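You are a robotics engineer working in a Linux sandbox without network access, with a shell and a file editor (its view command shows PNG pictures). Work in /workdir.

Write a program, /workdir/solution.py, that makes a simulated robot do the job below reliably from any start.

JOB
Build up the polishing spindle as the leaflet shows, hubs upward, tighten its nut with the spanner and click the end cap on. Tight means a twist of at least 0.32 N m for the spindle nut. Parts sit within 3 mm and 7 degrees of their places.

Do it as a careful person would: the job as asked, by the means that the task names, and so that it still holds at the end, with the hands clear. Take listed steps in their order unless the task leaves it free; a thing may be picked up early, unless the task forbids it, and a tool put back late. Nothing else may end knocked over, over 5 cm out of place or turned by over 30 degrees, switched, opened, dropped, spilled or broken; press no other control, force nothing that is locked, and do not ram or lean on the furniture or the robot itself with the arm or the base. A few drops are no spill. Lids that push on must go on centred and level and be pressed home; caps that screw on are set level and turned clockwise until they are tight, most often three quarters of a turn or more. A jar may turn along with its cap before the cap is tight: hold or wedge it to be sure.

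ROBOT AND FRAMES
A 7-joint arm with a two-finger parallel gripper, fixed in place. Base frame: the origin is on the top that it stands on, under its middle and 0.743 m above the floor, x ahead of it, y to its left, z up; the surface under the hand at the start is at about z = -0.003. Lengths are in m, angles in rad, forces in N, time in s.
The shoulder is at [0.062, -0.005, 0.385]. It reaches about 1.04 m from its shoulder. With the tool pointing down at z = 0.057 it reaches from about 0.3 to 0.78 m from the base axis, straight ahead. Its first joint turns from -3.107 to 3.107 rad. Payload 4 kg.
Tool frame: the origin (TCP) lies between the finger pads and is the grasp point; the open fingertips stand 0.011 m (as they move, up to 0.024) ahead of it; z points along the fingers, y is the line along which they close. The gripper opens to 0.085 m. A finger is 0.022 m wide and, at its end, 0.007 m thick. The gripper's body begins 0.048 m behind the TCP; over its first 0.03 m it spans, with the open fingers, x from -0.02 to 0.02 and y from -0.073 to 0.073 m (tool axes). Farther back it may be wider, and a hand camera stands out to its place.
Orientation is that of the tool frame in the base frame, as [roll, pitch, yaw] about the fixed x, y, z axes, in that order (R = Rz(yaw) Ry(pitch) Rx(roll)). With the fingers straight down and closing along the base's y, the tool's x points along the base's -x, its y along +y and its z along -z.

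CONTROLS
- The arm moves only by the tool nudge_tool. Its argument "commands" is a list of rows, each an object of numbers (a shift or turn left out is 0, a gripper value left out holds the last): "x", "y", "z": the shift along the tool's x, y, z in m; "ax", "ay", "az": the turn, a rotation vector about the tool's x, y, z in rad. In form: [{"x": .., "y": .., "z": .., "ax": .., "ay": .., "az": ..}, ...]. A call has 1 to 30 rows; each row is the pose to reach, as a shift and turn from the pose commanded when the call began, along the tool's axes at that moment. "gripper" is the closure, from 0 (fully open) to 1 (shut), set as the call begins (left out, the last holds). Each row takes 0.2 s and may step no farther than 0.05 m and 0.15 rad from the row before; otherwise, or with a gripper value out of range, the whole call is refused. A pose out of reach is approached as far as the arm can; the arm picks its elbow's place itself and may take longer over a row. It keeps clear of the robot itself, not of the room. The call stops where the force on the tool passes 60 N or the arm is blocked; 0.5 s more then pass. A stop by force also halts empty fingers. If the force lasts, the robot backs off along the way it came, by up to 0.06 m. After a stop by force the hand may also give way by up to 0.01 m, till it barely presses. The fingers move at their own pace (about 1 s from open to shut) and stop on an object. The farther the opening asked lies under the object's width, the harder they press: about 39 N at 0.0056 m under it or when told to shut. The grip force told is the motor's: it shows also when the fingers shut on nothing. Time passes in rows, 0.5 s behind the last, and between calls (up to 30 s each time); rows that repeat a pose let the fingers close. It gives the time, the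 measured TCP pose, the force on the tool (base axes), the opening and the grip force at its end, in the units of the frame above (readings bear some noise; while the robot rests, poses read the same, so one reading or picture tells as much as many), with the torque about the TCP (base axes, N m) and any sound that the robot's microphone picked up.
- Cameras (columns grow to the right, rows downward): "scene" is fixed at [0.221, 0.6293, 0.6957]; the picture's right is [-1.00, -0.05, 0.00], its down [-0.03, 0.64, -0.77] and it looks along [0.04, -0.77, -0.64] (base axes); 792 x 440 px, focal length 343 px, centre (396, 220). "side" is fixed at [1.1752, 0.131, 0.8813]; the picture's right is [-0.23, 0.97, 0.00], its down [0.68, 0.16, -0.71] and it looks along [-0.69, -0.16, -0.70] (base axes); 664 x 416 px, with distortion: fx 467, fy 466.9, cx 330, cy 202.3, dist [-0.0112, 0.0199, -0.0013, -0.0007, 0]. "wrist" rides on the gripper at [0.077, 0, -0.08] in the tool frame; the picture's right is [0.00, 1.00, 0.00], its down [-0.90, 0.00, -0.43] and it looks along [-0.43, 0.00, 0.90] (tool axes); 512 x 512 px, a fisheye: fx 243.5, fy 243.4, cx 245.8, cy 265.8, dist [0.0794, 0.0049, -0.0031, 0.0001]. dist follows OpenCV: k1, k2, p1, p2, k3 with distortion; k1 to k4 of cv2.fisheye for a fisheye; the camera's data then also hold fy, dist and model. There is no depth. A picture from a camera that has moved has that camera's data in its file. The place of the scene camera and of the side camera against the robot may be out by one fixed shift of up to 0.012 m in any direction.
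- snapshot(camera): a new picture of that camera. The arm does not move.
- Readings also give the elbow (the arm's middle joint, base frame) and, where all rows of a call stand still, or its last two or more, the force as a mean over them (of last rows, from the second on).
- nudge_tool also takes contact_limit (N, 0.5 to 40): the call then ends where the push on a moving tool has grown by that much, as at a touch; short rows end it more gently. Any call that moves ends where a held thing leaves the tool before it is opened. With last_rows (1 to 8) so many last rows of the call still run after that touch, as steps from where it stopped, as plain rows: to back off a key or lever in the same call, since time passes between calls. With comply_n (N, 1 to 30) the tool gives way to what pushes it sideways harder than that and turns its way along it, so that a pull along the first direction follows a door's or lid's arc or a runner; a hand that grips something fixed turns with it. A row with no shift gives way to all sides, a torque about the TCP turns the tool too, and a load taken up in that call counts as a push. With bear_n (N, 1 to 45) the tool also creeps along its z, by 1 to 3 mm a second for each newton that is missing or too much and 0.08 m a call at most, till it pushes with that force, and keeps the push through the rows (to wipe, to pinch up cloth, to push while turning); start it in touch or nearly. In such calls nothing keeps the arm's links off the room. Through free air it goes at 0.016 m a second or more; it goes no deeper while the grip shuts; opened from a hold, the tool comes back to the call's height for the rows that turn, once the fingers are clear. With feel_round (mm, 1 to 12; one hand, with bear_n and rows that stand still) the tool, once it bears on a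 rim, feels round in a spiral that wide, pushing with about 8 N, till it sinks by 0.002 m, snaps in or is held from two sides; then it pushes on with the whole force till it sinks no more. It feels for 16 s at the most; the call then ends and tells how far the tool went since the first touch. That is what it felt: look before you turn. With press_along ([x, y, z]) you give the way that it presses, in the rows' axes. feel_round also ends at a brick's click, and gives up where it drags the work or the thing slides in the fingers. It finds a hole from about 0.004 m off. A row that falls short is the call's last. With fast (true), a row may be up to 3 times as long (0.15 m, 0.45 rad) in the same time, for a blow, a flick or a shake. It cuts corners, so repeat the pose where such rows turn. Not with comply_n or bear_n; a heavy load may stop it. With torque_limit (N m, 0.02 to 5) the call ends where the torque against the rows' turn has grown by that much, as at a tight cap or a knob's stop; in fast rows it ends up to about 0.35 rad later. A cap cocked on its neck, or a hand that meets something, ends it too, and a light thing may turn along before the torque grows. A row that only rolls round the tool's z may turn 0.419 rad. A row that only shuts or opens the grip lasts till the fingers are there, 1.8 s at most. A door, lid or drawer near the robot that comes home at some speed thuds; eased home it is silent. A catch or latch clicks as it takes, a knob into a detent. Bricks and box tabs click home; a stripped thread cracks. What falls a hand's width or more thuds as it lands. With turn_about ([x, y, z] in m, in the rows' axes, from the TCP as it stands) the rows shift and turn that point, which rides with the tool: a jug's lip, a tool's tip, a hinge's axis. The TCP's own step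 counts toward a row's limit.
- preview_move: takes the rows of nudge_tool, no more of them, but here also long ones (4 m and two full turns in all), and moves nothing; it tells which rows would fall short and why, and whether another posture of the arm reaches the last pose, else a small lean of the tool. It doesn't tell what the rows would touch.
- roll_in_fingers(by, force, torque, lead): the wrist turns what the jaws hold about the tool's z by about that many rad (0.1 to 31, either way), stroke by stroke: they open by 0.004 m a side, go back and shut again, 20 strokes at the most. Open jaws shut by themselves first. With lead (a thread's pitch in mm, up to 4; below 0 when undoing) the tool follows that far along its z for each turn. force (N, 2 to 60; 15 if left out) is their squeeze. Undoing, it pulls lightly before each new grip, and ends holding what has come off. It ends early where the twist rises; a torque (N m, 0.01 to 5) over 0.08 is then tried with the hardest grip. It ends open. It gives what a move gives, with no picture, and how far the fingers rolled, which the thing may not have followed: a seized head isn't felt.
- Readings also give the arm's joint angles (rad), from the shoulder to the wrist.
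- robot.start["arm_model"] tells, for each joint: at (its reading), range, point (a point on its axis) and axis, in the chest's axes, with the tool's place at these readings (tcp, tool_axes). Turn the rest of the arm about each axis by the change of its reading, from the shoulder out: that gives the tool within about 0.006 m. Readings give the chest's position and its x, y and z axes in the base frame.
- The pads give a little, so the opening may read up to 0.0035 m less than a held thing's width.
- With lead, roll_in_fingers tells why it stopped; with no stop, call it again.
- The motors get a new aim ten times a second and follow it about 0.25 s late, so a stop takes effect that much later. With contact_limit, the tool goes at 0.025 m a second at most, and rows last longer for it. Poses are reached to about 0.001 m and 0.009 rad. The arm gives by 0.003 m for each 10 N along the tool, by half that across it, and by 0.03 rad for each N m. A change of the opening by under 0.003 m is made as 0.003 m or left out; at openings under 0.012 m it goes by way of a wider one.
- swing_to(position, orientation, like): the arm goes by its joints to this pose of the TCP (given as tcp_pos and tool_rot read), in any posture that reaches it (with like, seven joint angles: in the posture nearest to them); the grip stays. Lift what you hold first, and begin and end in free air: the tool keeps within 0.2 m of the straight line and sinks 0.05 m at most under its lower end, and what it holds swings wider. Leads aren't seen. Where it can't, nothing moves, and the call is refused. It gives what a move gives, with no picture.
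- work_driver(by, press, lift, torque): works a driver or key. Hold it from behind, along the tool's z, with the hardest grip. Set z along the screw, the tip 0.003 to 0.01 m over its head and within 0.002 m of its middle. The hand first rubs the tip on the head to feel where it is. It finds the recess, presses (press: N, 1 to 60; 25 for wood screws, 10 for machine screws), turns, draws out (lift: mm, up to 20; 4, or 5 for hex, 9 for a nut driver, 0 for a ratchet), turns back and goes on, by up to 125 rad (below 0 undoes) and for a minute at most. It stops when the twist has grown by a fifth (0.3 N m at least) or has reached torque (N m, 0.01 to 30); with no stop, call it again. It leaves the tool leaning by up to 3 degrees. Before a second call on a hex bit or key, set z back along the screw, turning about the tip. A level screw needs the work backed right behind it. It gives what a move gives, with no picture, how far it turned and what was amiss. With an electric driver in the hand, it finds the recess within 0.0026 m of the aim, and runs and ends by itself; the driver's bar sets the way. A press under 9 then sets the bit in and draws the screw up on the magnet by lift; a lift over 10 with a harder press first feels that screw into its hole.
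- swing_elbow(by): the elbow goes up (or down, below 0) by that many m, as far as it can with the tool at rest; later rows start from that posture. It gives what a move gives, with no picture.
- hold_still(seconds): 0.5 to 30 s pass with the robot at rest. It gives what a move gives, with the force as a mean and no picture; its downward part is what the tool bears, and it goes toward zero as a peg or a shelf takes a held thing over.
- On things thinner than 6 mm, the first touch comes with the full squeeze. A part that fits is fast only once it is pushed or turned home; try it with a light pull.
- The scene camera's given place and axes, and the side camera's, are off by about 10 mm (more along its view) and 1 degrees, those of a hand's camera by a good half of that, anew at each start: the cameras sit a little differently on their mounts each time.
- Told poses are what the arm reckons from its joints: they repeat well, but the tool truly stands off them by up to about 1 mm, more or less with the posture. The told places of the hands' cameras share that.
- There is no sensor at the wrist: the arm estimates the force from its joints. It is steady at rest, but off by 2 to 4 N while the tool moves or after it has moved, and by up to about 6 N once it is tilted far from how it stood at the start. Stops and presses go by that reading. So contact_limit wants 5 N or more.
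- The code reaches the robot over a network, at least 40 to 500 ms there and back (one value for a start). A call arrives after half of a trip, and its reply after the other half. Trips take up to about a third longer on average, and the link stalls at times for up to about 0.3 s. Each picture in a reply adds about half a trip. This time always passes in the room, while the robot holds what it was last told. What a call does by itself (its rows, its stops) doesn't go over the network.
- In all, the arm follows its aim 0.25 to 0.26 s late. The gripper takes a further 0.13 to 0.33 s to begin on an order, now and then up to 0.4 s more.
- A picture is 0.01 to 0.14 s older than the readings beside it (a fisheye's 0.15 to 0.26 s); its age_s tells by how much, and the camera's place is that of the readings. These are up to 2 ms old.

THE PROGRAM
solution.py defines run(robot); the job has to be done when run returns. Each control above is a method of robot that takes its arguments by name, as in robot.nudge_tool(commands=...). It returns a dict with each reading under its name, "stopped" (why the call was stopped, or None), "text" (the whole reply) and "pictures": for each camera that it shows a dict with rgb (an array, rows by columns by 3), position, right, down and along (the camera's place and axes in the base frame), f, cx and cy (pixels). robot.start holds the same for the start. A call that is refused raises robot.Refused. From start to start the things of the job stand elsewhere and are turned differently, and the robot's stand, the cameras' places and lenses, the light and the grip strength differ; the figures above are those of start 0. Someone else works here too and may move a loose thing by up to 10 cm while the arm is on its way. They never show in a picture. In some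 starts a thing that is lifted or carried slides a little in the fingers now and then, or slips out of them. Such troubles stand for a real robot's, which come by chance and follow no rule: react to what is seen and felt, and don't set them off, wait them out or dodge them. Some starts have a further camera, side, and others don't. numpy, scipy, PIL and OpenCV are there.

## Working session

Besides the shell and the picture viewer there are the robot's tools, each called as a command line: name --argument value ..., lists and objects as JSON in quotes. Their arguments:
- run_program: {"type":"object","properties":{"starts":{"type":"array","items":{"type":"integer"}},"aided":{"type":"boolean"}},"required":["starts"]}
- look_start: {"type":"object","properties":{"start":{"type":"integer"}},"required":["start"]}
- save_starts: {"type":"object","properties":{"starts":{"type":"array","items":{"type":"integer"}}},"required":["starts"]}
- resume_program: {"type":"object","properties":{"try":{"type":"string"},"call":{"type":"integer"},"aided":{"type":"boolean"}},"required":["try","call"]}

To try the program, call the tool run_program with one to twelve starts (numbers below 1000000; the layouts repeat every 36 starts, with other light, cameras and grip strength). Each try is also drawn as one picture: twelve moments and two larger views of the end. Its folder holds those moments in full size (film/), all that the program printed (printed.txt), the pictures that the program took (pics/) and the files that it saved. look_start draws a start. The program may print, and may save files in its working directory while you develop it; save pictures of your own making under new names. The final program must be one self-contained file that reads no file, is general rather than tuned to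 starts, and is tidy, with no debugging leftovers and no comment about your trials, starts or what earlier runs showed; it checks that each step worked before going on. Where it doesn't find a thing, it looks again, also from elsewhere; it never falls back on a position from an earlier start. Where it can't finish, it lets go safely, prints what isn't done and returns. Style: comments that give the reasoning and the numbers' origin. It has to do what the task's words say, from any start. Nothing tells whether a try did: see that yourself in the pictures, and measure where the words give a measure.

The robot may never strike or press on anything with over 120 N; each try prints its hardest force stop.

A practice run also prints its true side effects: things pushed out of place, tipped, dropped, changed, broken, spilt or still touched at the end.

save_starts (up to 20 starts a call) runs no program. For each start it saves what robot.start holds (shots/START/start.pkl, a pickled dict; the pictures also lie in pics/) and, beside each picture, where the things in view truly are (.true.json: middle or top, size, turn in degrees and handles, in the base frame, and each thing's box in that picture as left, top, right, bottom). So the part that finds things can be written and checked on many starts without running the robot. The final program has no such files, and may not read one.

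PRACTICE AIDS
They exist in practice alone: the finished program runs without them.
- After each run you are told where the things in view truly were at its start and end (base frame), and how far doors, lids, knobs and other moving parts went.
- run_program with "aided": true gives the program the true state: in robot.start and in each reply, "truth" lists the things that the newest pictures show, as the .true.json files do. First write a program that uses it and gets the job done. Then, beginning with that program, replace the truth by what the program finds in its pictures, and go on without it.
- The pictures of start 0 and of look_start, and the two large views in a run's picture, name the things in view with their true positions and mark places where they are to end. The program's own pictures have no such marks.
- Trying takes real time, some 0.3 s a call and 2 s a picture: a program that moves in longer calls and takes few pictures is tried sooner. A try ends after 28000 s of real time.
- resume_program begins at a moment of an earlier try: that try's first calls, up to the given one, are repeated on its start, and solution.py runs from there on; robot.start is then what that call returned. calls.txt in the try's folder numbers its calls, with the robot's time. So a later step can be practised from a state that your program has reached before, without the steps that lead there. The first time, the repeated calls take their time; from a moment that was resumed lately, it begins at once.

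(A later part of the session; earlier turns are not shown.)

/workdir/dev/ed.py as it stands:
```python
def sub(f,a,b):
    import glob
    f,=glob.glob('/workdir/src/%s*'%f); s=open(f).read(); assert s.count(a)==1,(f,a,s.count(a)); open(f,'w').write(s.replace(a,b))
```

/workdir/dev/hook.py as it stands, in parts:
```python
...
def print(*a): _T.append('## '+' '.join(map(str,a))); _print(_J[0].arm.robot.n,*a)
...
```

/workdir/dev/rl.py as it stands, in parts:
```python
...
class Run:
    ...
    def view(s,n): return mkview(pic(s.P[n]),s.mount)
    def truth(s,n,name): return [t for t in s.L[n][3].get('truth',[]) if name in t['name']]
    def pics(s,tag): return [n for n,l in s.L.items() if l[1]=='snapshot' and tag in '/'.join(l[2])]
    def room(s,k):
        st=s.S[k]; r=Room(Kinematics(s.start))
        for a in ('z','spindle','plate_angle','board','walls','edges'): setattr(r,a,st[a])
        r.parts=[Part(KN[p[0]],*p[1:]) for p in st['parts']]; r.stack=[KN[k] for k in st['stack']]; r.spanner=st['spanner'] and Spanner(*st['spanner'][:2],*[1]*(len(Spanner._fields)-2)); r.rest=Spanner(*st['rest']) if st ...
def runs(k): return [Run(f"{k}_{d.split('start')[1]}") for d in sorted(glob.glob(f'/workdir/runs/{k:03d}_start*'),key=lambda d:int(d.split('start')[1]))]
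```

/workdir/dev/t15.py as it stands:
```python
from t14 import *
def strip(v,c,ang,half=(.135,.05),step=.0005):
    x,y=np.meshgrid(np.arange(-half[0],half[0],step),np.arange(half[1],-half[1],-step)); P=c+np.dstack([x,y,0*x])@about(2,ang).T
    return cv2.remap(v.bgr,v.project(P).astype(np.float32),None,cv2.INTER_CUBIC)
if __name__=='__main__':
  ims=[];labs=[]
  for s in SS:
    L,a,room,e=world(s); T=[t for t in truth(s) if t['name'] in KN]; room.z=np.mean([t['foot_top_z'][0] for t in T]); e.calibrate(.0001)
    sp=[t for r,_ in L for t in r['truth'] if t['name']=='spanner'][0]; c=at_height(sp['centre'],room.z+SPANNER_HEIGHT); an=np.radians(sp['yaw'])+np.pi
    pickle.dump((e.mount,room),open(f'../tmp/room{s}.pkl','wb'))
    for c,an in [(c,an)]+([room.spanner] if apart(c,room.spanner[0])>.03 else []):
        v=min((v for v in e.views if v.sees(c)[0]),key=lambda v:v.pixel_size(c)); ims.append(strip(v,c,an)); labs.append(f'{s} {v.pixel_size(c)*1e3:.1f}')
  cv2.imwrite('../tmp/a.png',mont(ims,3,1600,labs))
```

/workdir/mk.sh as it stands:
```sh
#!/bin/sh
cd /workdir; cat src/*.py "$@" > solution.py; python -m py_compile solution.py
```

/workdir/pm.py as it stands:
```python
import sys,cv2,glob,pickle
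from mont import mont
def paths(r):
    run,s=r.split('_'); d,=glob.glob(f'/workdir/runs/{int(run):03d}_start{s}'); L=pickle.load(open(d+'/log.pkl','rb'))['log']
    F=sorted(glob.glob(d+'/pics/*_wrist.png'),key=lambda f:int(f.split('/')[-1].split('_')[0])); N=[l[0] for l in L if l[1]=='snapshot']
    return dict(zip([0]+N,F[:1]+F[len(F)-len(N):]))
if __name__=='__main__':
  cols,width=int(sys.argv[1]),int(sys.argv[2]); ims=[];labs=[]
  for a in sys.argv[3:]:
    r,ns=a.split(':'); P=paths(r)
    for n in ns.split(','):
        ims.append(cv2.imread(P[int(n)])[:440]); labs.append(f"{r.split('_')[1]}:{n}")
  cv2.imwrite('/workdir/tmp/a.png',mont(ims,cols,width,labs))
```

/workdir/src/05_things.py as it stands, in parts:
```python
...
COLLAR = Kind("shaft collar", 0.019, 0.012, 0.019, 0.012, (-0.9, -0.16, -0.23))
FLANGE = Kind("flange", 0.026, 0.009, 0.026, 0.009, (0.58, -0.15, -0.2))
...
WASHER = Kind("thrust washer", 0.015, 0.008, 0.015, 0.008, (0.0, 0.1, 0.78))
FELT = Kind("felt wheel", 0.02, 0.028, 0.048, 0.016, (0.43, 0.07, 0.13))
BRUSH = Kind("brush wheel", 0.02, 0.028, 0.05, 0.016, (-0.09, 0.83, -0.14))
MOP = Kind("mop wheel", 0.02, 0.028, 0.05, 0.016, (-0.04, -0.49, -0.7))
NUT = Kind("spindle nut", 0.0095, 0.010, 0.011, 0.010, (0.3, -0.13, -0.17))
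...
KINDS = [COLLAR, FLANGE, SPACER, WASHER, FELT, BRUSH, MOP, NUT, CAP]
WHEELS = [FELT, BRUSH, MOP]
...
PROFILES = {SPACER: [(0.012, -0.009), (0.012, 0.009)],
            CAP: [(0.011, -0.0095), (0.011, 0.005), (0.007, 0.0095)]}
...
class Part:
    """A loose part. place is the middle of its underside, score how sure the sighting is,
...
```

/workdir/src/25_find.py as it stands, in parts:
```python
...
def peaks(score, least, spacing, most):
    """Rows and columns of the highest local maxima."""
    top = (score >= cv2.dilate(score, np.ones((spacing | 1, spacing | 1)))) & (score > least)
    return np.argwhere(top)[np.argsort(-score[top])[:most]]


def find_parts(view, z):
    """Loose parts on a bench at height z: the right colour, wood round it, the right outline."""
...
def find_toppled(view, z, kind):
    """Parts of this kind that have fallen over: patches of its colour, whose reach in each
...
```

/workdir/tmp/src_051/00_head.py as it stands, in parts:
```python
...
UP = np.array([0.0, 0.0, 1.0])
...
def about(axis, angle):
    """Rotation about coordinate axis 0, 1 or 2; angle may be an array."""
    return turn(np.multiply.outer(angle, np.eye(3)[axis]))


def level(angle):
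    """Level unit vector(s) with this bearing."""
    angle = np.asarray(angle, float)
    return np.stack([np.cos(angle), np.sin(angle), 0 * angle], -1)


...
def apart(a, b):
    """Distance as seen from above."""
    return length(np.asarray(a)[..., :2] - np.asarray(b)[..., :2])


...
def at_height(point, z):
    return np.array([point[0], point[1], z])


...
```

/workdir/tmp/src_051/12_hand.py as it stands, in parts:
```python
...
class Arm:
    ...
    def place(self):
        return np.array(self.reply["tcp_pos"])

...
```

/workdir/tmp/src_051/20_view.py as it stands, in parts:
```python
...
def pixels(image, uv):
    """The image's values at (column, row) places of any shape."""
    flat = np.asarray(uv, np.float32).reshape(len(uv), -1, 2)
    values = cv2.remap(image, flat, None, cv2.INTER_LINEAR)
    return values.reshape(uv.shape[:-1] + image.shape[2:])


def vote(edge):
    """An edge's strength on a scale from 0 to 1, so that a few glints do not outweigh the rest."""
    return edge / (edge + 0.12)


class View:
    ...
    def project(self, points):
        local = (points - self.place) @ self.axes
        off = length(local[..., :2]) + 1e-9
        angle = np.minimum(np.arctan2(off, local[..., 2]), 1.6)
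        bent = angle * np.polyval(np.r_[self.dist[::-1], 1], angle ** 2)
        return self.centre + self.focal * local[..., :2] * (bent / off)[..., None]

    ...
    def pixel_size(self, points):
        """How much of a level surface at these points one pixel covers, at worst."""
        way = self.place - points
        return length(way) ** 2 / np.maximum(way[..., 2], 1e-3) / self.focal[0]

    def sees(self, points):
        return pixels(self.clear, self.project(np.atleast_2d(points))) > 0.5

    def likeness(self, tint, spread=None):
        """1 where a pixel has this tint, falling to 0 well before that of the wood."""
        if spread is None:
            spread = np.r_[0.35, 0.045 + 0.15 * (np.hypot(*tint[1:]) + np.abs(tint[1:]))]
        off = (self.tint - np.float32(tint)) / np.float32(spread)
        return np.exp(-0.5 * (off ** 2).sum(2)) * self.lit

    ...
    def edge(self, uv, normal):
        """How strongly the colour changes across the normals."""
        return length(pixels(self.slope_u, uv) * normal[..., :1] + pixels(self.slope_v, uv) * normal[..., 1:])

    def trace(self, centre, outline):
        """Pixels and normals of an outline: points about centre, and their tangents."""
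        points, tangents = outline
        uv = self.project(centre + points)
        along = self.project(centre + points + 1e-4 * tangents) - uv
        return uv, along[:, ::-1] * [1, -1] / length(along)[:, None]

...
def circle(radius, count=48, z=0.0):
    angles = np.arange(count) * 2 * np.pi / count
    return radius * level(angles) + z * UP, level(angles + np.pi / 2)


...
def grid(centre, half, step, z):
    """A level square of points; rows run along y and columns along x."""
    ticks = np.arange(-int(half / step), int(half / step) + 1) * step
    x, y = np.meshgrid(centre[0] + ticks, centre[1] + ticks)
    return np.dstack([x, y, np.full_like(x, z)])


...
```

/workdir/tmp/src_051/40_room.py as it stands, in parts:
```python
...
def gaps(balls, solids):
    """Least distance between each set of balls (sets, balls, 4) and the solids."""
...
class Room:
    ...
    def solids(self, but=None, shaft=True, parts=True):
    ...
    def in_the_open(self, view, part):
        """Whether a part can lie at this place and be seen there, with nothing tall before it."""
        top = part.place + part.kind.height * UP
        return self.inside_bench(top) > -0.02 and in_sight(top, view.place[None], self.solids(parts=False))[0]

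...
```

View /workdir/tmp/a.png

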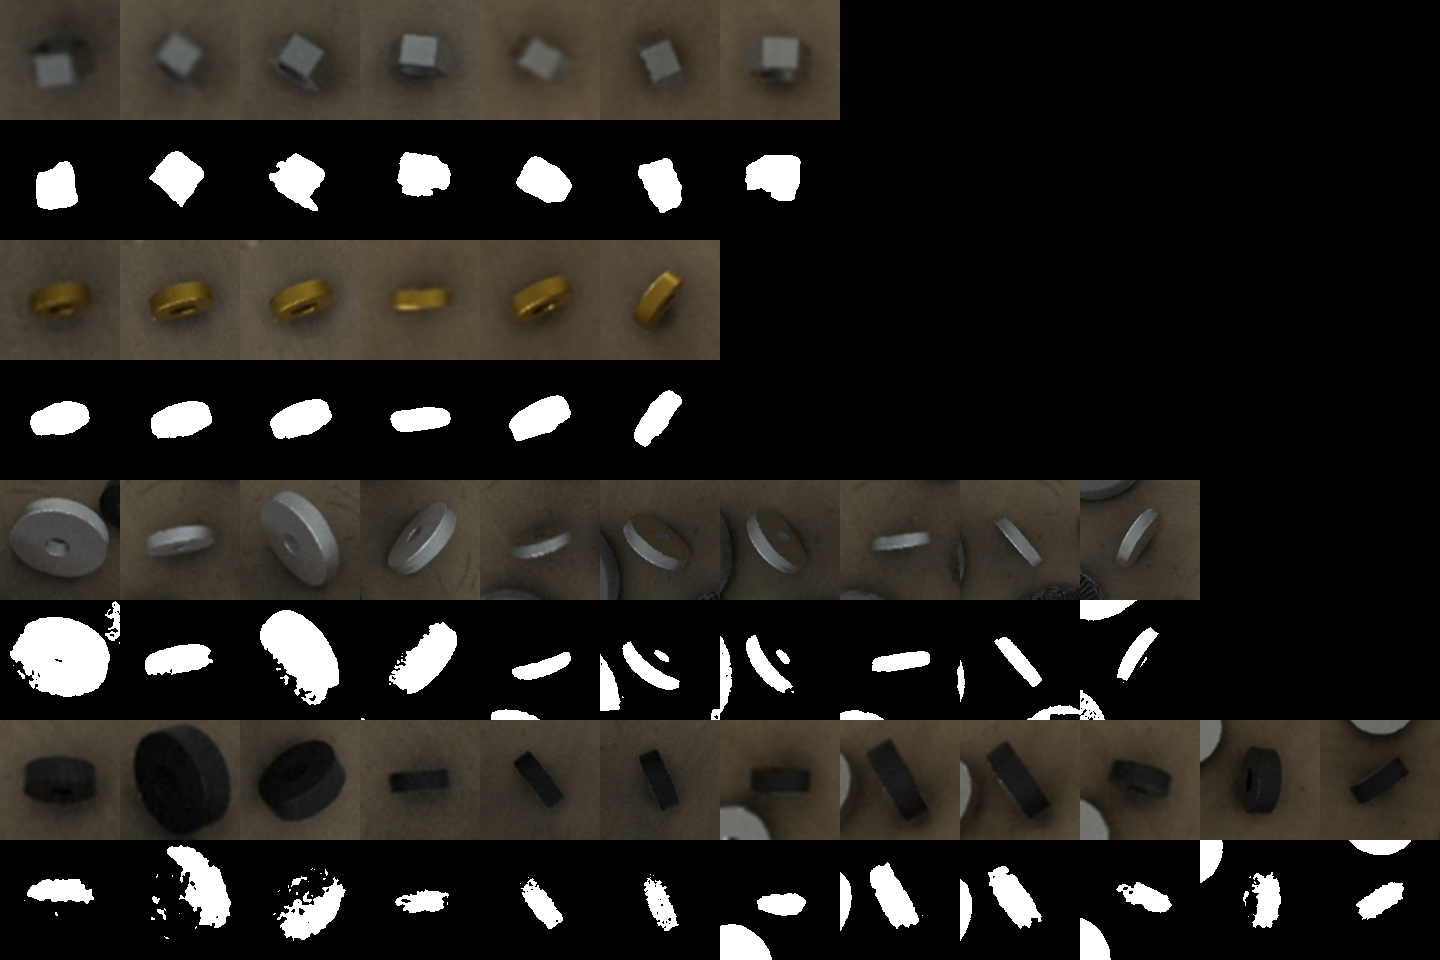

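```bash
cd /workdir/dev && cat > t93.py <<'E'
from rl import *
def rimscore(v,kind,top):
    out=[]
    for drop in (0,kind.height-kind.rim_height):
        pts,tan=circle(1,72); far=pts@(v.place-top)<kind.rim
        e=np.array([v.edge(*v.trace(top,(r*pts[far]-drop*UP,tan[far]))) for r in kind.rim+np.linspace(-.003,.001,9)])
        out.append(vote(e.max(0)).mean())
    return out
for r in runs(53)[:2]:
  for kind in WHEELS:
    rows=[]
    for n in r.pics(''):
        if n<r.S[1]['n']: continue
        for t in r.truth(n,kind.name):
            c=np.array(t['centre'])
            if t['tilt'] not in (0,180): continue
            v=r.view(n)
            if v.sees(c)[0] and v.pixel_size(c)<.0015 and c[2]<r.z+.02:
                f=[p for p in find_parts(v,r.z) if apart(p.place,c)<.02]
                a,b=rimscore(v,kind,(f[0].place if f else at_height(c,r.z))+kind.height*UP)
                rows.append(f"{'D' if t['tilt'] else 'u'}{v.pixel_size(c)*1e3:.1f} {(f[0].kind.name[:2]+'%.2f'%f[0].score) if f else '-'} {a-b:+.2f}")
    print(r.name,kind.name,' | '.join(rows))
E
python t93.py
```

```text
53_240 felt wheel u1.1 fe0.51 -0.28 | D1.0 fe0.75 +0.14 | D1.3 - +0.09 | D1.5 fe0.66 +0.23 | D1.3 - +0.11 | D1.3 fe0.67 +0.16 | D1.1 fe0.73 +0.24 | D1.2 fe0.67 +0.22 | D0.7 fe0.80 +0.25 | D0.6 fe0.81 +0.34 | D1.4 fe0.66 +0.19 | D1.3 fe0.75 +0.26 | D1.1 fe0.36 +0.01 | D1.5 - +0.08 | D1.4 - +0.06 | D1.3 fe0.63 +0.19 | D0.9 fe0.81 +0.35 | D1.1 fe0.77 +0.33
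53_240 brush wheel u1.4 br0.58 -0.22 | u1.1 br0.56 -0.42 | u1.2 br0.50 -0.03 | u1.1 br0.57 -0.42 | D1.0 - +0.05 | D1.2 - +0.14 | D1.2 - +0.20 | D1.3 - +0.14 | D1.2 - +0.02 | D0.7 - +0.22 | D0.7 - +0.17 | D1.3 - +0.13 | D0.9 br0.30 +0.23 | D1.3 - +0.15
53_240 mop wheel u1.2 mo0.66 -0.30 | u1.1 mo0.39 -0.44 | D1.4 mo0.79 +0.49 | D1.3 mo0.60 +0.17 | D0.6 mo0.78 +0.45 | D0.6 mo0.79 +0.46
53_243 felt wheel u1.2 fe0.58 -0.28
53_243 brush wheel u1.3 br0.54 -0.28 | u1.2 br0.63 -0.40
53_243 mop wheel u1.2 mo0.36 -0.43 | D1.1 mo0.85 +0.12 | D1.3 mo0.80 +0.04 | D0.7 mo0.83 +0.37 | D0.9 mo0.80 +0.16
```

```bash
cd /workdir/dev && cat > e50.py <<'E'
from ed import sub
sub('05','''BORE = 0.0064
''','''BORE = 0.0064
BOSSES = {FELT: 0.02, BRUSH: 0.03, MOP: 0.02}      # the radius of the coloured middle of a wheel's underside
''')
sub('05','''    over; angle is then the bearing of its top, and for a nut that of a flat."""
''','''    over; angle is then the bearing of its axis, and for an upright nut that of a flat."""
''')
sub('25','def find_parts(view, z):','def find_parts(view, z, kinds=KINDS):')
sub('25','''    for kind in KINDS:
        like = pixels(view.likeness(kind.tint), uv)''','''    for kind in kinds:
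        like = pixels(view.likeness(kind.tint), uv)''')
sub('25','''def find_toppled(view, z, kind):
    """Parts of this kind that have fallen over: patches of its colour, whose reach in each
    direction is compared with that of the part as it stands and as it may lie."""
''','''def find_toppled(view, z, kind):
    """Parts of this kind that lie in any other way than upright."""
    if kind in PROFILES:
        return find_by_profile(view, z, kind)
    return find_on_rim(view, z, kind) + (find_hub_down(view, z, kind) if kind in WHEELS else [])


def find_on_rim(view, z, kind):
    """Flat parts that stand on their rim. From nearly above, each is a bar with wood round it."""
    step, half = kind.rim_height / 6, np.array([kind.rim_height / 2, kind.rim])
    cells = grid(view.place, 0.6 * (view.place[2] - z), step, z + kind.rim)
    wood = pixels(view.wood * view.clear, view.project(cells))
    ways, scores = np.radians(np.arange(0, 180, 10)), []
    for way in ways:
        # How far outside the bar each cell lies. A slanting view widens the bar with its height.
        out = (np.abs(grid((0, 0), 1.6 * kind.rim + 0.008, step, 0) @ about(2, way))[..., :2] - half).max(2)
        bar, around = out < 0, np.abs(out - 0.25 * kind.rim - 0.002) < 0.002
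        scores.append(cv2.filter2D(wood, -1, around / around.sum() - bar / bar.sum()))
    scores, like, found = np.array(scores), view.likeness(kind.tint), []
    for row, column in peaks(scores.max(0), 0.7, int(2 * kind.rim / step), 4):
        middle = cells[row, column]
        crest = middle + np.outer(np.linspace(-0.7, 0.7, 9) * kind.height, level(ways[scores[:, row, column].argmax()])) + kind.radius * UP
        p = Part(kind, at_height(middle, z), ways[scores[:, row, column].argmax()], scores[:, row, column].max(), view.pixel_size(middle), toppled=1)
        p.like = pixels(like, view.project(crest)).max(); p.spread = np.ptp(scores[:, row, column])
        found.append(p)
    return found


def find_hub_down(view, z, kind):
    """Wheels that lie on their hub: the far half of the rim is then level with the coloured middle."""
    def rim_shows(middle):
        points, tangents = circle(1, 72)
        far = points @ (view.place - middle) < kind.rim
        return vote(np.max([view.edge(*view.trace(middle, (radius * points[far], tangents[far])))
                            for radius in kind.rim + np.linspace(-0.003, 0.001, 9)], 0)).mean()      # the mop's is wavy

    return [Part(kind, part.place, 0.0, part.score, part.grain, toppled=2)
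            for part in find_parts(view, z, [kind._replace(radius=BOSSES[kind])])
            if rim_shows(part.place + kind.height * UP) > rim_shows(part.place + kind.rim_height * UP) + 0.05]


def find_by_profile(view, z, kind):
    """Spacers or caps that have fallen over: patches of their colour, whose reach in each
    direction is compared with that of the part as it stands and as it may lie."""
''')
E
python e50.py; cd ..; ./mk.sh; cd dev; head -7 lib.py; cat > t94.py <<'E'
from rl import *
import time
for r in runs(53)[:2]:
  for kind in (COLLAR,FLANGE,WASHER,NUT,BRUSH):
    rows=[];fp=[];t0=time.time()
    for n in r.pics('shots'):
        v=r.view(n); F=find_on_rim(v,r.z,kind); P=find_parts(v,r.z)
        for t in r.truth(n,kind.name):
            c=np.array(t['centre'])
            if abs(t['tilt']-90)<12 and v.sees(c)[0] and apart(c,v.place)<.6*(v.place[2]-r.z):
                f=[p for p in F if apart(p.place,c)<.015]; F=[p for p in F if p not in f]; q=[p for p in P if apart(p.place,c)<.02]
                rows.append(f"{apart(c,v.place)/(v.place[2]-r.z):.1f}:"+(f"{f[0].score:.2f} s{f[0].spread:.2f} l{f[0].like:.1f} e{apart(f[0].place,c)*1e3:.0f} a{np.degrees(f[0].angle):.0f}" if f else '-')+(f" ({q[0].kind.name[-3:]}{q[0].score:.2f})" if q else ''))
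        for p in F:
            T=[t['name'][-4:] for t in r.L[n][3]['truth'] if apart(t['centre'],p.place)<.015]
            if p.like>.3: fp.append(f"{p.score:.2f} s{p.spread:.2f} l{p.like:.1f} {T}")
    print(r.name,kind.name,' | '.join(rows),'\n    FP',' | '.join(fp))
E
python t94.py
```

```text
import glob,pickle,json,sys,time
sys.path.insert(0,'/workdir')
from mont import mont
for _f in sorted(glob.glob('/workdir/src/*.py')): exec(compile(open(_f).read(),_f,'exec'))
np.set_printoptions(suppress=True,precision=4,linewidth=200)
def pic(path):
    d=json.load(open(path[:-4]+'.json')); d['rgb']=cv2.imread(path)[...,::-1].copy(); return d
53_240 shaft collar 0.4:0.91 s0.55 l1.0 e2 a100 | 0.0:0.91 s0.67 l0.9 e2 a100 | 0.0:0.96 s0.74 l1.0 e0 a100 | 0.0:0.96 s0.74 l1.0 e2 a100 | 0.3:0.95 s0.60 l0.9 e2 a100 | 0.5:0.79 s0.37 l0.7 e5 a110 | 0.2:0.76 s0.60 l1.0 e0 a120 
    FP 0.79 s0.45 l0.6 [] | 0.76 s0.36 l0.9 ['llar']
53_240 flange 0.6:0.71 s0.60 l0.0 e14 a0 | 0.3:0.96 s0.74 l1.0 e2 a110 | 0.6:0.84 s0.63 l0.8 e8 a90 | 0.2:0.97 s0.84 l0.9 e5 a110 | 0.4:0.86 s0.89 l0.6 e12 a110 | 0.4:0.87 s0.86 l0.2 e12 a110 | 0.0:0.97 s0.83 l1.0 e2 a110 | 0.0:0.99 s0.86 l1.0 e2 a110 | 0.2:0.98 s0.85 l0.9 e5 a110 
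    FP 0.72 s0.38 l0.9 ['ange'] | 0.79 s1.00 l0.7 [] | 0.79 s0.96 l0.8 [] | 0.72 s0.73 l0.9 []
53_240 thrust washer 0.6:0.72 s0.50 l0.9 e5 a130 | 0.3:0.82 s0.43 l0.9 e0 a130 | 0.3:0.89 s0.54 l0.9 e1 a130 | 0.3:0.89 s0.55 l0.9 e1 a130 
    FP 0.72 s0.25 l0.8 ['acer'] | 0.71 s0.26 l0.8 ['acer'] | 0.78 s0.39 l0.8 []
53_240 spindle nut 0.4:- | 0.3:0.78 s0.14 l1.0 e1 a80 | 0.3:0.79 s0.15 l1.0 e2 a100 | 0.3:0.81 s0.25 l1.0 e3 a130 
    FP 0.81 s0.43 l0.7 [] | 0.83 s0.48 l0.8 [] | 0.82 s0.42 l1.0 [] | 0.82 s0.50 l0.7 [] | 0.73 s0.42 l0.8 [] | 0.82 s0.53 l0.6 [] | 0.72 s0.32 l0.8 [] | 0.81 s0.42 l0.7 ['ange'] | 0.80 s0.40 l0.9 ['ange'] | 0.85 s0.50 l0.9 [] | 0.84 s0.49 l0.9 [] | 0.71 s0.42 l0.4 [] | 0.85 s0.49 l0.9 [] | 0.84 s0.51 l0.7 ['ange'] | 0.81 s0.43 l0.8 []
53_240 brush wheel  
    FP 
53_243 shaft collar 0.3:0.91 s0.77 l1.0 e2 a80 | 0.2:0.94 s0.63 l0.9 e3 a80 | 0.4:0.89 s0.52 l0.8 e1 a70 | 0.1:0.93 s0.76 l1.0 e0 a80 | 0.0:0.97 s0.79 l1.0 e1 a80 | 0.1:0.93 s0.72 l0.9 e1 a80 | 0.3:0.89 s0.77 l0.6 e2 a80 | 0.0:0.95 s0.75 l1.0 e1 a80 | 0.0:0.94 s0.72 l0.9 e1 a80 | 0.3:0.91 s0.79 l0.8 e3 a80 
    FP 0.89 s0.53 l0.4 []
53_243 flange  
    FP 0.71 s0.55 l0.9 [] | 0.71 s0.51 l0.9 [] | 0.71 s0.47 l0.9 [] | 0.71 s0.44 l0.9 [] | 0.70 s0.58 l0.9 [] | 0.78 s0.53 l0.9 []
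53_243 thrust washer 0.0:0.98 s0.72 l1.0 e1 a140 | 0.3:0.90 s0.55 l0.9 e1 a140 | 0.3:0.98 s0.71 l1.0 e1 a150 
    FP 0.73 s0.28 l0.8 ['acer'] | 0.75 s0.47 l0.8 [] | 0.75 s0.47 l1.0 [] | 0.70 s0.41 l0.8 ['acer']
53_243 spindle nut 0.0:0.85 s0.33 l1.0 e2 a80 | 0.1:0.88 s0.38 l1.0 e1 a80 | 0.3:0.82 s0.21 l1.0 e3 a80 
    FP 0.82 s0.38 l0.3 ['llar'] | 0.82 s0.46 l0.4 ['llar'] | 0.79 s0.42 l0.4 ['llar'] | 0.86 s0.50 l0.8 []
53_243 brush wheel  
    FP 
```

```bash
cd /workdir/dev && python - <<'E'
from ed import sub
sub('25','0.6 * (view.place[2] - z), step, z + kind.rim)','0.4 * (view.place[2] - z), step, z + kind.rim)')
sub('25','wood = pixels(view.wood * view.clear, view.project(cells))','wood = pixels(cv2.dilate(view.wood, np.ones((3, 3))) * view.clear, view.project(cells))     # blur has shrunk it')
E
sed -i 's/<.6\*(v.place/<.4*(v.place/; s/if p.like>.3: fp/if p.like>.3 and r.room(1).in_the_open(v,p): fp/' t94.py; python t94.py; cat > t95.py <<'E'
from rl import *
from multiprocessing import Pool
def one(name):
    r=Run(name); room=r.room(1); out=[]
    for n in r.pics('survey')+r.pics('pick')[::2]+r.pics('sweep')[:4]:
        v=r.view(n); P=None
        for kind in (COLLAR,FLANGE,WASHER,NUT,FELT,BRUSH,MOP):
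            for p in find_toppled(v,r.z,kind):
                if room.in_the_open(v,p) and getattr(p,'like',1)>.4:
                    P=P or find_parts(v,r.z)
                    q=[x for x in P if apart(x.place,p.place)<max(x.kind.rim,kind.rim)]; k=[x for x in room.parts if apart(x.place,p.place)<x.kind.rim]
                    out.append((kind.name,f"{name[3:]}:{n} t{p.toppled} {p.score:.2f} s{getattr(p,'spread',0):.2f} g{p.grain*1e3:.1f}"+(f" ({q[0].kind.name[-3:]}{q[0].score:.2f})" if q else '')+(f" [{k[0].kind.name[-3:]}]" if k else '')))
    return out
if __name__=='__main__':
    O=sum(Pool(2).map(one,[r.name for r in runs(51)][:8]),[])
    for k in sorted({o[0] for o in O}):
        L=[o[1] for o in O if o[0]==k]; L.sort(key=lambda s:-float(s.split()[2])); print(k,len(L),' | '.join(L[:14]))
E
time python t95.py
```

```text
53_240 shaft collar 0.0:0.78 s0.56 l0.9 e2 a100 | 0.0:0.90 s0.70 l0.9 e2 a100 | 0.0:0.91 s0.70 l0.9 e1 a100 | 0.3:0.87 s0.56 l1.0 e1 a100 | 0.2:0.75 s0.57 l0.9 e2 a110 
    FP 0.71 s0.60 l0.6 [] | 0.89 s0.75 l1.0 ['llar'] | 0.95 s0.68 l0.3 [] | 0.78 s0.29 l0.6 [] | 0.73 s0.62 l0.6 [] | 0.73 s0.61 l0.6 [] | 0.72 s0.60 l0.6 [] | 0.72 s0.63 l0.7 []
53_240 flange 0.3:0.87 s0.70 l1.0 e6 a100 | 0.2:0.88 s0.77 l0.9 e7 a110 | 0.0:0.91 s0.79 l0.9 e2 a110 | 0.0:0.97 s0.86 l1.0 e2 a110 | 0.2:0.94 s0.83 l0.9 e5 a110 
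    FP 0.74 s0.65 l0.3 [] | 0.76 s0.59 l0.6 [] | 0.71 s0.56 l1.0 [] | 0.75 s0.62 l0.4 [] | 0.72 s0.75 l1.0 []
53_240 thrust washer 0.3:0.92 s0.57 l0.9 e0 a130 | 0.3:0.93 s0.61 l0.9 e1 a130 | 0.3:0.95 s0.63 l0.9 e1 a130 
    FP 
53_240 spindle nut 0.4:0.71 s0.57 l0.1 e9 a0 | 0.3:- | 0.3:0.72 s0.23 l1.0 e2 a100 | 0.3:0.72 s0.17 l1.0 e3 a100 
    FP 0.84 s0.53 l0.9 [] | 0.82 s0.54 l0.7 ['ange'] | 0.86 s0.53 l0.8 ['ange'] | 0.84 s0.51 l0.9 ['ange'] | 0.89 s0.58 l0.5 [] | 0.87 s0.56 l0.9 [] | 0.85 s0.56 l0.9 ['ange'] | 0.87 s0.57 l0.8 [] | 0.86 s0.56 l0.7 ['ange']
53_240 brush wheel  
    FP 0.98 s0.91 l1.0 []
53_243 shaft collar 0.3:0.79 s0.65 l1.0 e2 a80 | 0.2:0.84 s0.59 l1.0 e2 a80 | 0.4:0.72 s0.51 l0.0 e13 a0 | 0.1:0.87 s0.71 l0.8 e2 a80 | 0.0:0.85 s0.69 l1.0 e3 a80 | 0.1:0.88 s0.68 l0.9 e1 a80 | 0.3:0.85 s0.79 l0.6 e4 a80 | 0.0:0.80 s0.62 l1.0 e2 a80 | 0.0:0.85 s0.66 l0.9 e1 a80 | 0.3:0.86 s0.75 l0.7 e4 a80 
    FP 0.71 s0.61 l0.6 [] | 0.71 s0.26 l0.7 [] | 0.71 s0.25 l0.9 [] | 0.70 s0.58 l0.5 [] | 0.79 s0.66 l0.7 [] | 0.77 s0.55 l0.5 [] | 0.72 s0.22 l0.3 [] | 0.70 s0.61 l0.3 [] | 0.77 s0.84 l0.7 [] | 0.77 s0.84 l0.7 [] | 0.72 s0.22 l0.3 [] | 0.92 s0.50 l0.3 [] | 0.84 s0.56 l0.7 [' cap'] | 0.88 s0.54 l0.8 []
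53_243 flange  
    FP 0.73 s0.64 l0.4 [] | 0.70 s0.64 l0.3 [] | 0.71 s0.65 l0.9 [] | 0.71 s0.72 l0.6 [] | 0.71 s0.72 l0.4 []
53_243 thrust washer 0.0:0.97 s0.74 l1.0 e1 a140 | 0.3:0.96 s0.66 l0.9 e1 a140 | 0.3:0.98 s0.74 l1.0 e1 a140 
    FP 
53_243 spindle nut 0.0:- | 0.1:0.76 s0.34 l1.0 e1 a80 | 0.3:0.75 s0.17 l1.0 e3 a80 
    FP 0.86 s0.23 l0.3 [] | 0.89 s0.54 l0.5 ['llar'] | 0.88 s0.50 l0.4 ['llar'] | 0.75 s0.21 l0.8 [] | 0.98 s0.64 l0.8 []
53_243 brush wheel  
    FP 
brush wheel 16 231:53 t2 0.46 s0.00 g1.9 (eel0.46) [eel] | 228:7 t2 0.43 s0.00 g2.6 (eel0.47) [eel] | 235:19 t2 0.42 s0.00 g2.5 (eel0.59) [eel] | 229:26 t2 0.41 s0.00 g2.2 (eel0.55) [eel] | 230:6 t2 0.41 s0.00 g2.7 (eel0.48) [eel] | 235:7 t2 0.39 s0.00 g2.0 (eel0.65) [eel] | 227:44 t2 0.38 s0.00 g1.6 (eel0.63) [eel] | 235:4 t2 0.38 s0.00 g2.1 (eel0.53) [eel] | 233:170 t2 0.37 s0.00 g2.3 (eel0.71) [eel] | 228:73 t2 0.35 s0.00 g1.2 (eel0.60) [eel] | 227:33 t2 0.31 s0.00 g2.9 (eel0.59) [eel] | 228:49 t2 0.30 s0.00 g1.9 (eel0.58) [eel] | 230:33 t2 0.29 s0.00 g2.7 (eel0.33) [eel] | 227:156 t2 0.24 s0.00 g2.7 [eel]
felt wheel 24 229:13 t1 0.84 s0.96 g2.4 | 235:22 t1 0.83 s0.76 g1.8 | 229:6 t1 0.82 s1.02 g2.3 | 234:405 t1 0.82 s0.77 g1.4 | 235:482 t1 0.81 s0.78 g1.4 | 229:21 t1 0.80 s0.78 g1.6 | 233:22 t1 0.80 s0.77 g1.6 | 234:60 t1 0.80 s0.73 g1.1 | 229:391 t1 0.78 s0.73 g1.0 | 233:53 t1 0.78 s0.72 g1.1 | 234:60 t1 0.77 s0.71 g1.0 | 229:21 t1 0.76 s0.79 g1.7 | 227:470 t1 0.75 s0.67 g1.0 | 228:473 t1 0.75 s0.74 g1.1
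flange 28 228:18 t1 0.87 s0.59 g2.1 (eel0.58) [eel] | 234:200 t1 0.85 s0.59 g1.4 (eel0.60) [eel] | 234:405 t1 0.85 s0.73 g1.8 | 227:44 t1 0.82 s0.64 g1.2 (nge0.74) [nge] | 227:44 t1 0.82 s0.64 g1.2 (nge0.74) [nge] | 227:44 t1 0.82 s0.65 g1.2 (nge0.74) [nge] | 235:482 t1 0.82 s0.70 g1.5 | 229:26 t1 0.78 s0.53 g1.8 (nge0.72) [nge] | 229:26 t1 0.78 s0.53 g1.8 (nge0.72) [nge] | 229:26 t1 0.78 s0.53 g1.8 (nge0.72) [nge] | 229:26 t1 0.78 s0.54 g1.8 (nge0.72) [nge] | 235:55 t1 0.77 s0.79 g1.2 (nge0.82) [nge] | 228:66 t1 0.76 s0.44 g1.5 | 228:66 t1 0.76 s0.45 g1.5
mop wheel 7 234:200 t1 0.80 s0.56 g1.3 | 234:200 t1 0.80 s0.54 g1.3 | 234:204 t1 0.71 s0.58 g1.4 | 228:18 t1 0.70 s0.47 g2.0 (eel0.58) [eel] | 228:18 t1 0.70 s0.47 g2.0 (eel0.58) [eel] | 228:18 t1 0.70 s0.46 g2.0 (eel0.58) [eel] | 228:18 t1 0.70 s0.46 g2.0 (eel0.58) [eel]
shaft collar 4 231:53 t1 0.95 s0.75 g1.8 (eel0.46) [eel] | 233:237 t1 0.87 s0.57 g1.4 (nge0.72) [nge] | 229:235 t1 0.77 s0.66 g0.8 | 229:29 t1 0.71 s0.25 g1.8 (nge0.72) [nge]
spindle nut 26 229:235 t1 0.97 s0.56 g0.8 | 233:237 t1 0.94 s0.53 g1.4 (nge0.72) [nge] | 229:26 t1 0.92 s0.63 g1.9 (nge0.72) [nge] | 229:13 t1 0.84 s0.44 g2.5 (nge0.68) [nge] | 234:60 t1 0.84 s0.14 g1.3 (nut0.71) [nut] | 234:200 t1 0.84 s0.66 g1.5 (eel0.60) [eel] | 231:7 t1 0.83 s0.32 g2.7 (nge0.64) [nge] | 234:200 t1 0.83 s0.49 g1.4 (eel0.60) [eel] | 228:18 t1 0.81 s0.41 g2.1 (eel0.58) [eel] | 229:13 t1 0.81 s0.17 g2.2 (nut0.31) [nut] | 234:405 t1 0.81 s0.57 g1.9 | 234:405 t1 0.81 s0.49 g1.9 | 229:6 t1 0.80 s0.14 g2.2 (nut0.36) [nut] | 235:401 t1 0.80 s0.62 g1.1
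thrust washer 12 234:256 t1 0.80 s0.86 g0.9 | 235:19 t1 0.76 s0.39 g1.9 (her0.61) [her] | 231:53 t1 0.72 s0.32 g1.7 (cer0.63) [cer] | 235:144 t1 0.72 s0.46 g0.7 (cer0.76) [cer] | 227:156 t1 0.71 s0.34 g0.8 (cer0.60) [cer] | 227:243 t1 0.71 s0.35 g0.8 (cer0.65) [cer] | 231:56 t1 0.71 s0.37 g1.3 (cer0.55) [cer] | 233:265 t1 0.71 s0.45 g0.8 (cer0.68) [cer] | 229:42 t1 0.70 s0.35 g1.0 (cer0.61) [cer] | 230:19 t1 0.70 s0.31 g1.7 (cer0.63) [cer] | 231:159 t1 0.70 s0.30 g0.7 (cer0.60) [cer] | 231:246 t1 0.70 s0.28 g0.7 (cer0.68) [cer]
real	1m27.777s
user	2m36.486s
sys	0m0.956s
```

```bash
cd /workdir/dev && python - <<'E'
import glob
f,=glob.glob('/workdir/src/25*'); s=open(f).read()
a=s.index('def find_toppled'); b=s.index('def find_hub_down')
s=s[:a]+'''def find_on_rim(view, z, kind):
    """Flat parts that stand on their rim. From nearly above, each is a bar with wood round it."""
    step, half, reach = kind.rim_height / 6, np.array([kind.rim_height / 2, kind.rim]), 1.3 * kind.rim + 0.01
    steep = 0.45 * (view.place[2] - z)
    cells = grid(view.place, steep + reach, step, z + kind.rim)
    uv, like = view.project(cells), view.likeness(kind.tint)
    ways, scores = np.radians(np.arange(0, 180, 10)), []
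    for way in ways:
        # How far outside the bar each cell lies. Blur widens it, and so does a slanting view of a tall one.
        out = (np.abs(grid((0, 0), reach, step, 0) @ about(2, way))[..., :2] - half).max(2) - 0.0015
        bar, around = out < 0, np.abs(out - 0.25 * kind.rim - 0.001) < 0.002
        scores.append(cv2.filter2D(pixels(view.wood, uv), -1, around / around.sum() - bar / bar.sum()))
    score = np.max(scores, 0) * pixels(view.clear, uv) * (apart(cells, view.place) < steep)
    found = []
    for row, column in peaks(score, 0.72, int(2 * kind.rim / step), 6):
        middle, way = cells[row, column], ways[np.argmax(scores, 0)[row, column]]
        # What faces up has the usual colour; the upright faces are dark or mirror the wood.
        crest = middle + kind.radius * UP + np.outer(np.linspace(-0.7, 0.7, 9) * kind.height, level(way))
        if pixels(like, view.project(crest)).max() > 0.55:
            found.append(Part(kind, at_height(middle, z), way, score[row, column], view.pixel_size(middle), toppled=1))
    return found


'''+s[b:]
s=s.replace('def find_by_profile','def find_toppled')
open(f,'w').write(s)
E
cat > t96.py <<'E'
from rl import *
from multiprocessing import Pool
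def bare(room,v,p): return room.in_the_open(v,p) and gaps(np.r_[p.place,0.001][None,None],room.solids())[0]>0
def one(name):
    r=Run(name); out=[]
    for n in r.pics('survey')+r.pics('pick')[::2]+r.pics('sweep')[:2]:
        room=r.room(max([1]+[k for k,s in enumerate(r.S) if s['n']<n])); v=r.view(n)
        room.parts+=[p for p in find_parts(v,r.z) if p.score>.3]
        for kind in (COLLAR,FLANGE,WASHER,NUT,FELT,BRUSH,MOP):
            out+=[f"{kind.name[-6:]} {name[3:]}:{n} {p.score:.2f} g{p.grain*1e3:.1f}" for p in find_on_rim(v,r.z,kind) if bare(room,v,p)]
    return out
if __name__=='__main__':
  for r in runs(53):
    for kind in (COLLAR,FLANGE,WASHER,NUT,BRUSH):
        rows=[]
        for n in r.pics('shots'):
            v=r.view(n); room=r.room(1); room.parts=find_parts(v,r.z)
            rows+=[f"{p.place[0]*1e3:.0f},{p.place[1]*1e3:.0f} {p.score:.2f} a{np.degrees(p.angle):.0f}" for p in find_on_rim(v,r.z,kind) if bare(room,v,p)]
        print(r.name,kind.name,' | '.join(rows))
    rows=[]
    for n in r.pics(''):
        v=r.view(n); a=find_hub_down(v,r.z,BRUSH); b=find_parts(v,r.z,[BRUSH])
        if a and a[0].grain<.002: rows.append(f"{n} g{a[0].grain*1e3:.1f} {a[0].score:.2f}/{b[0].score if b else 0:.2f}")
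    print('brush',r.S[3]['n'],' | '.join(rows))
  print(' | '.join(sum(Pool(2).map(one,[r.name for r in runs(51)][:8]),[])))
E
python t96.py
```

```text
53_240 shaft collar 616,-320 0.84 a100 | 614,-318 0.77 a100 | 616,-318 0.83 a100 | 616,-318 0.82 a100 | 618,-319 0.84 a100 | 616,-320 0.89 a110
53_240 flange 637,-246 0.93 a110 | 634,-239 0.88 a110 | 636,-244 0.89 a110 | 637,-244 0.92 a110 | 636,-239 0.88 a110
53_240 thrust washer 373,110 0.85 a130 | 372,110 0.88 a130 | 371,109 0.89 a130
53_240 spindle nut 645,-231 0.81 a110 | 623,-241 0.80 a120 | 622,-249 0.82 a110 | 646,-241 0.82 a110 | 650,-239 0.84 a110 | 621,-249 0.84 a110 | 653,-230 0.83 a100 | 623,-242 0.77 a120
53_240 brush wheel 
brush 152 98 g1.3 0.42/0.58 | 152 g1.0 0.75/0.00 | 211 g1.1 0.77/0.00 | 241 g1.1 0.76/0.00 | 299 g1.7 0.74/0.00 | 303 g1.3 0.65/0.00 | 308 g1.1 0.33/0.00 | 317 g0.7 0.76/0.00 | 323 g0.6 0.75/0.00 | 329 g1.9 0.77/0.00 | 335 g1.6 0.55/0.00 | 345 g1.3 0.71/0.00 | 348 g0.9 0.73/0.30 | 351 g0.9 0.56/0.30 | 355 g1.3 0.74/0.00
53_243 shaft collar 585,-361 0.76 a80 | 584,-365 0.82 a80 | 583,-364 0.83 a70 | 585,-363 0.80 a80 | 587,-364 0.82 a80 | 584,-363 0.81 a80 | 584,-360 0.75 a80 | 587,-364 0.80 a80 | 584,-363 0.81 a80 | 586,-361 0.76 a80
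53_243 flange 
53_243 thrust washer 437,108 0.97 a140 | 438,108 0.91 a140 | 436,110 0.95 a150
53_243 spindle nut 666,-115 0.72 a90 | 667,-115 0.72 a90 | 669,-115 0.72 a90 | 671,-115 0.72 a90
53_243 brush wheel 
brush 116 35 g1.5 0.36/0.59
53_249 shaft collar 435,453 0.77 a140 | 438,456 0.89 a140 | 438,455 0.90 a140 | 432,456 0.75 a130 | 430,456 0.73 a130
53_249 flange 
53_249 thrust washer 108,475 0.93 a140 | 109,476 0.90 a140 | 108,476 0.86 a140
53_249 spindle nut 337,179 0.77 a160
53_249 brush wheel 
brush 118 
```

```bash
cd /workdir/dev && cat > t97.py <<'E'
from rl import *
import glob
src=open(glob.glob('/workdir/src/25*')[0]).read(); src=src[src.index('def find_on_rim'):src.index('def find_hub_down')].replace('0.72','0.55')
R=runs(53); C={'53_240':(.341,.279),'53_243':(.67,-.114),'53_249':(.337,.179)}
V=[(r,v) for r in R for v in map(r.view,r.pics('shots')) if apart(v.place,C[r.name])<.45*(v.place[2]-r.z)]
for sw,ring in ((.0015,.001),(.0015,.003),(.0005,.002),(.0005,.004),(0,.003)):
    exec(src.replace('- 0.0015',f'- {sw}').replace('kind.rim - 0.001',f'kind.rim - {ring}'))
    print(sw,ring,' | '.join(f"{r.name[-3:]} {p.score:.2f} a{np.degrees(p.angle):.0f}" for r,v in V for p in find_on_rim(v,r.z,NUT) if apart(p.place,C[r.name])<.012))
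E
python t97.py
```

```text
0.0015 0.001 240 0.68 a140 | 240 0.65 a110 | 240 0.67 a110 | 240 0.68 a110 | 243 0.70 a90 | 243 0.70 a90 | 243 0.70 a90 | 243 0.72 a90 | 243 0.72 a90 | 243 0.72 a90 | 243 0.72 a90 | 243 0.68 a80 | 249 0.77 a160 | 249 0.57 a130 | 249 0.64 a20 | 249 0.68 a160
0.0015 0.003 240 0.69 a160 | 240 0.69 a160 | 240 0.66 a90 | 240 0.66 a90 | 240 0.66 a90 | 240 0.68 a110 | 240 0.69 a110 | 243 0.70 a90 | 243 0.70 a90 | 243 0.70 a90 | 243 0.72 a90 | 243 0.72 a90 | 243 0.72 a90 | 243 0.72 a90 | 243 0.70 a90 | 243 0.70 a90 | 243 0.70 a90 | 249 0.78 a160 | 249 0.57 a130 | 249 0.68 a20 | 249 0.69 a160 | 249 0.69 a160
0.0005 0.002 240 0.77 a160 | 240 0.74 a110 | 240 0.75 a110 | 240 0.78 a130 | 243 0.80 a90 | 243 0.83 a90 | 243 0.83 a90 | 243 0.77 a70 | 249 0.87 a140 | 249 0.66 a140 | 249 0.75 a20 | 249 0.78 a140
0.0005 0.004 240 0.79 a160 | 240 0.76 a90 | 240 0.78 a90 | 240 0.78 a110 | 243 0.81 a90 | 243 0.83 a90 | 243 0.83 a90 | 243 0.81 a90 | 249 0.88 a140 | 249 0.66 a140 | 249 0.78 a0 | 249 0.78 a140 | 249 0.78 a140
0 0.003 240 0.83 a0 | 240 0.81 a80 | 240 0.82 a100 | 240 0.82 a100 | 243 0.85 a80 | 243 0.88 a80 | 243 0.85 a80 | 249 0.91 a140 | 249 0.70 a100 | 249 0.70 a100 | 249 0.86 a0 | 249 0.82 a140 | 249 0.82 a140
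```

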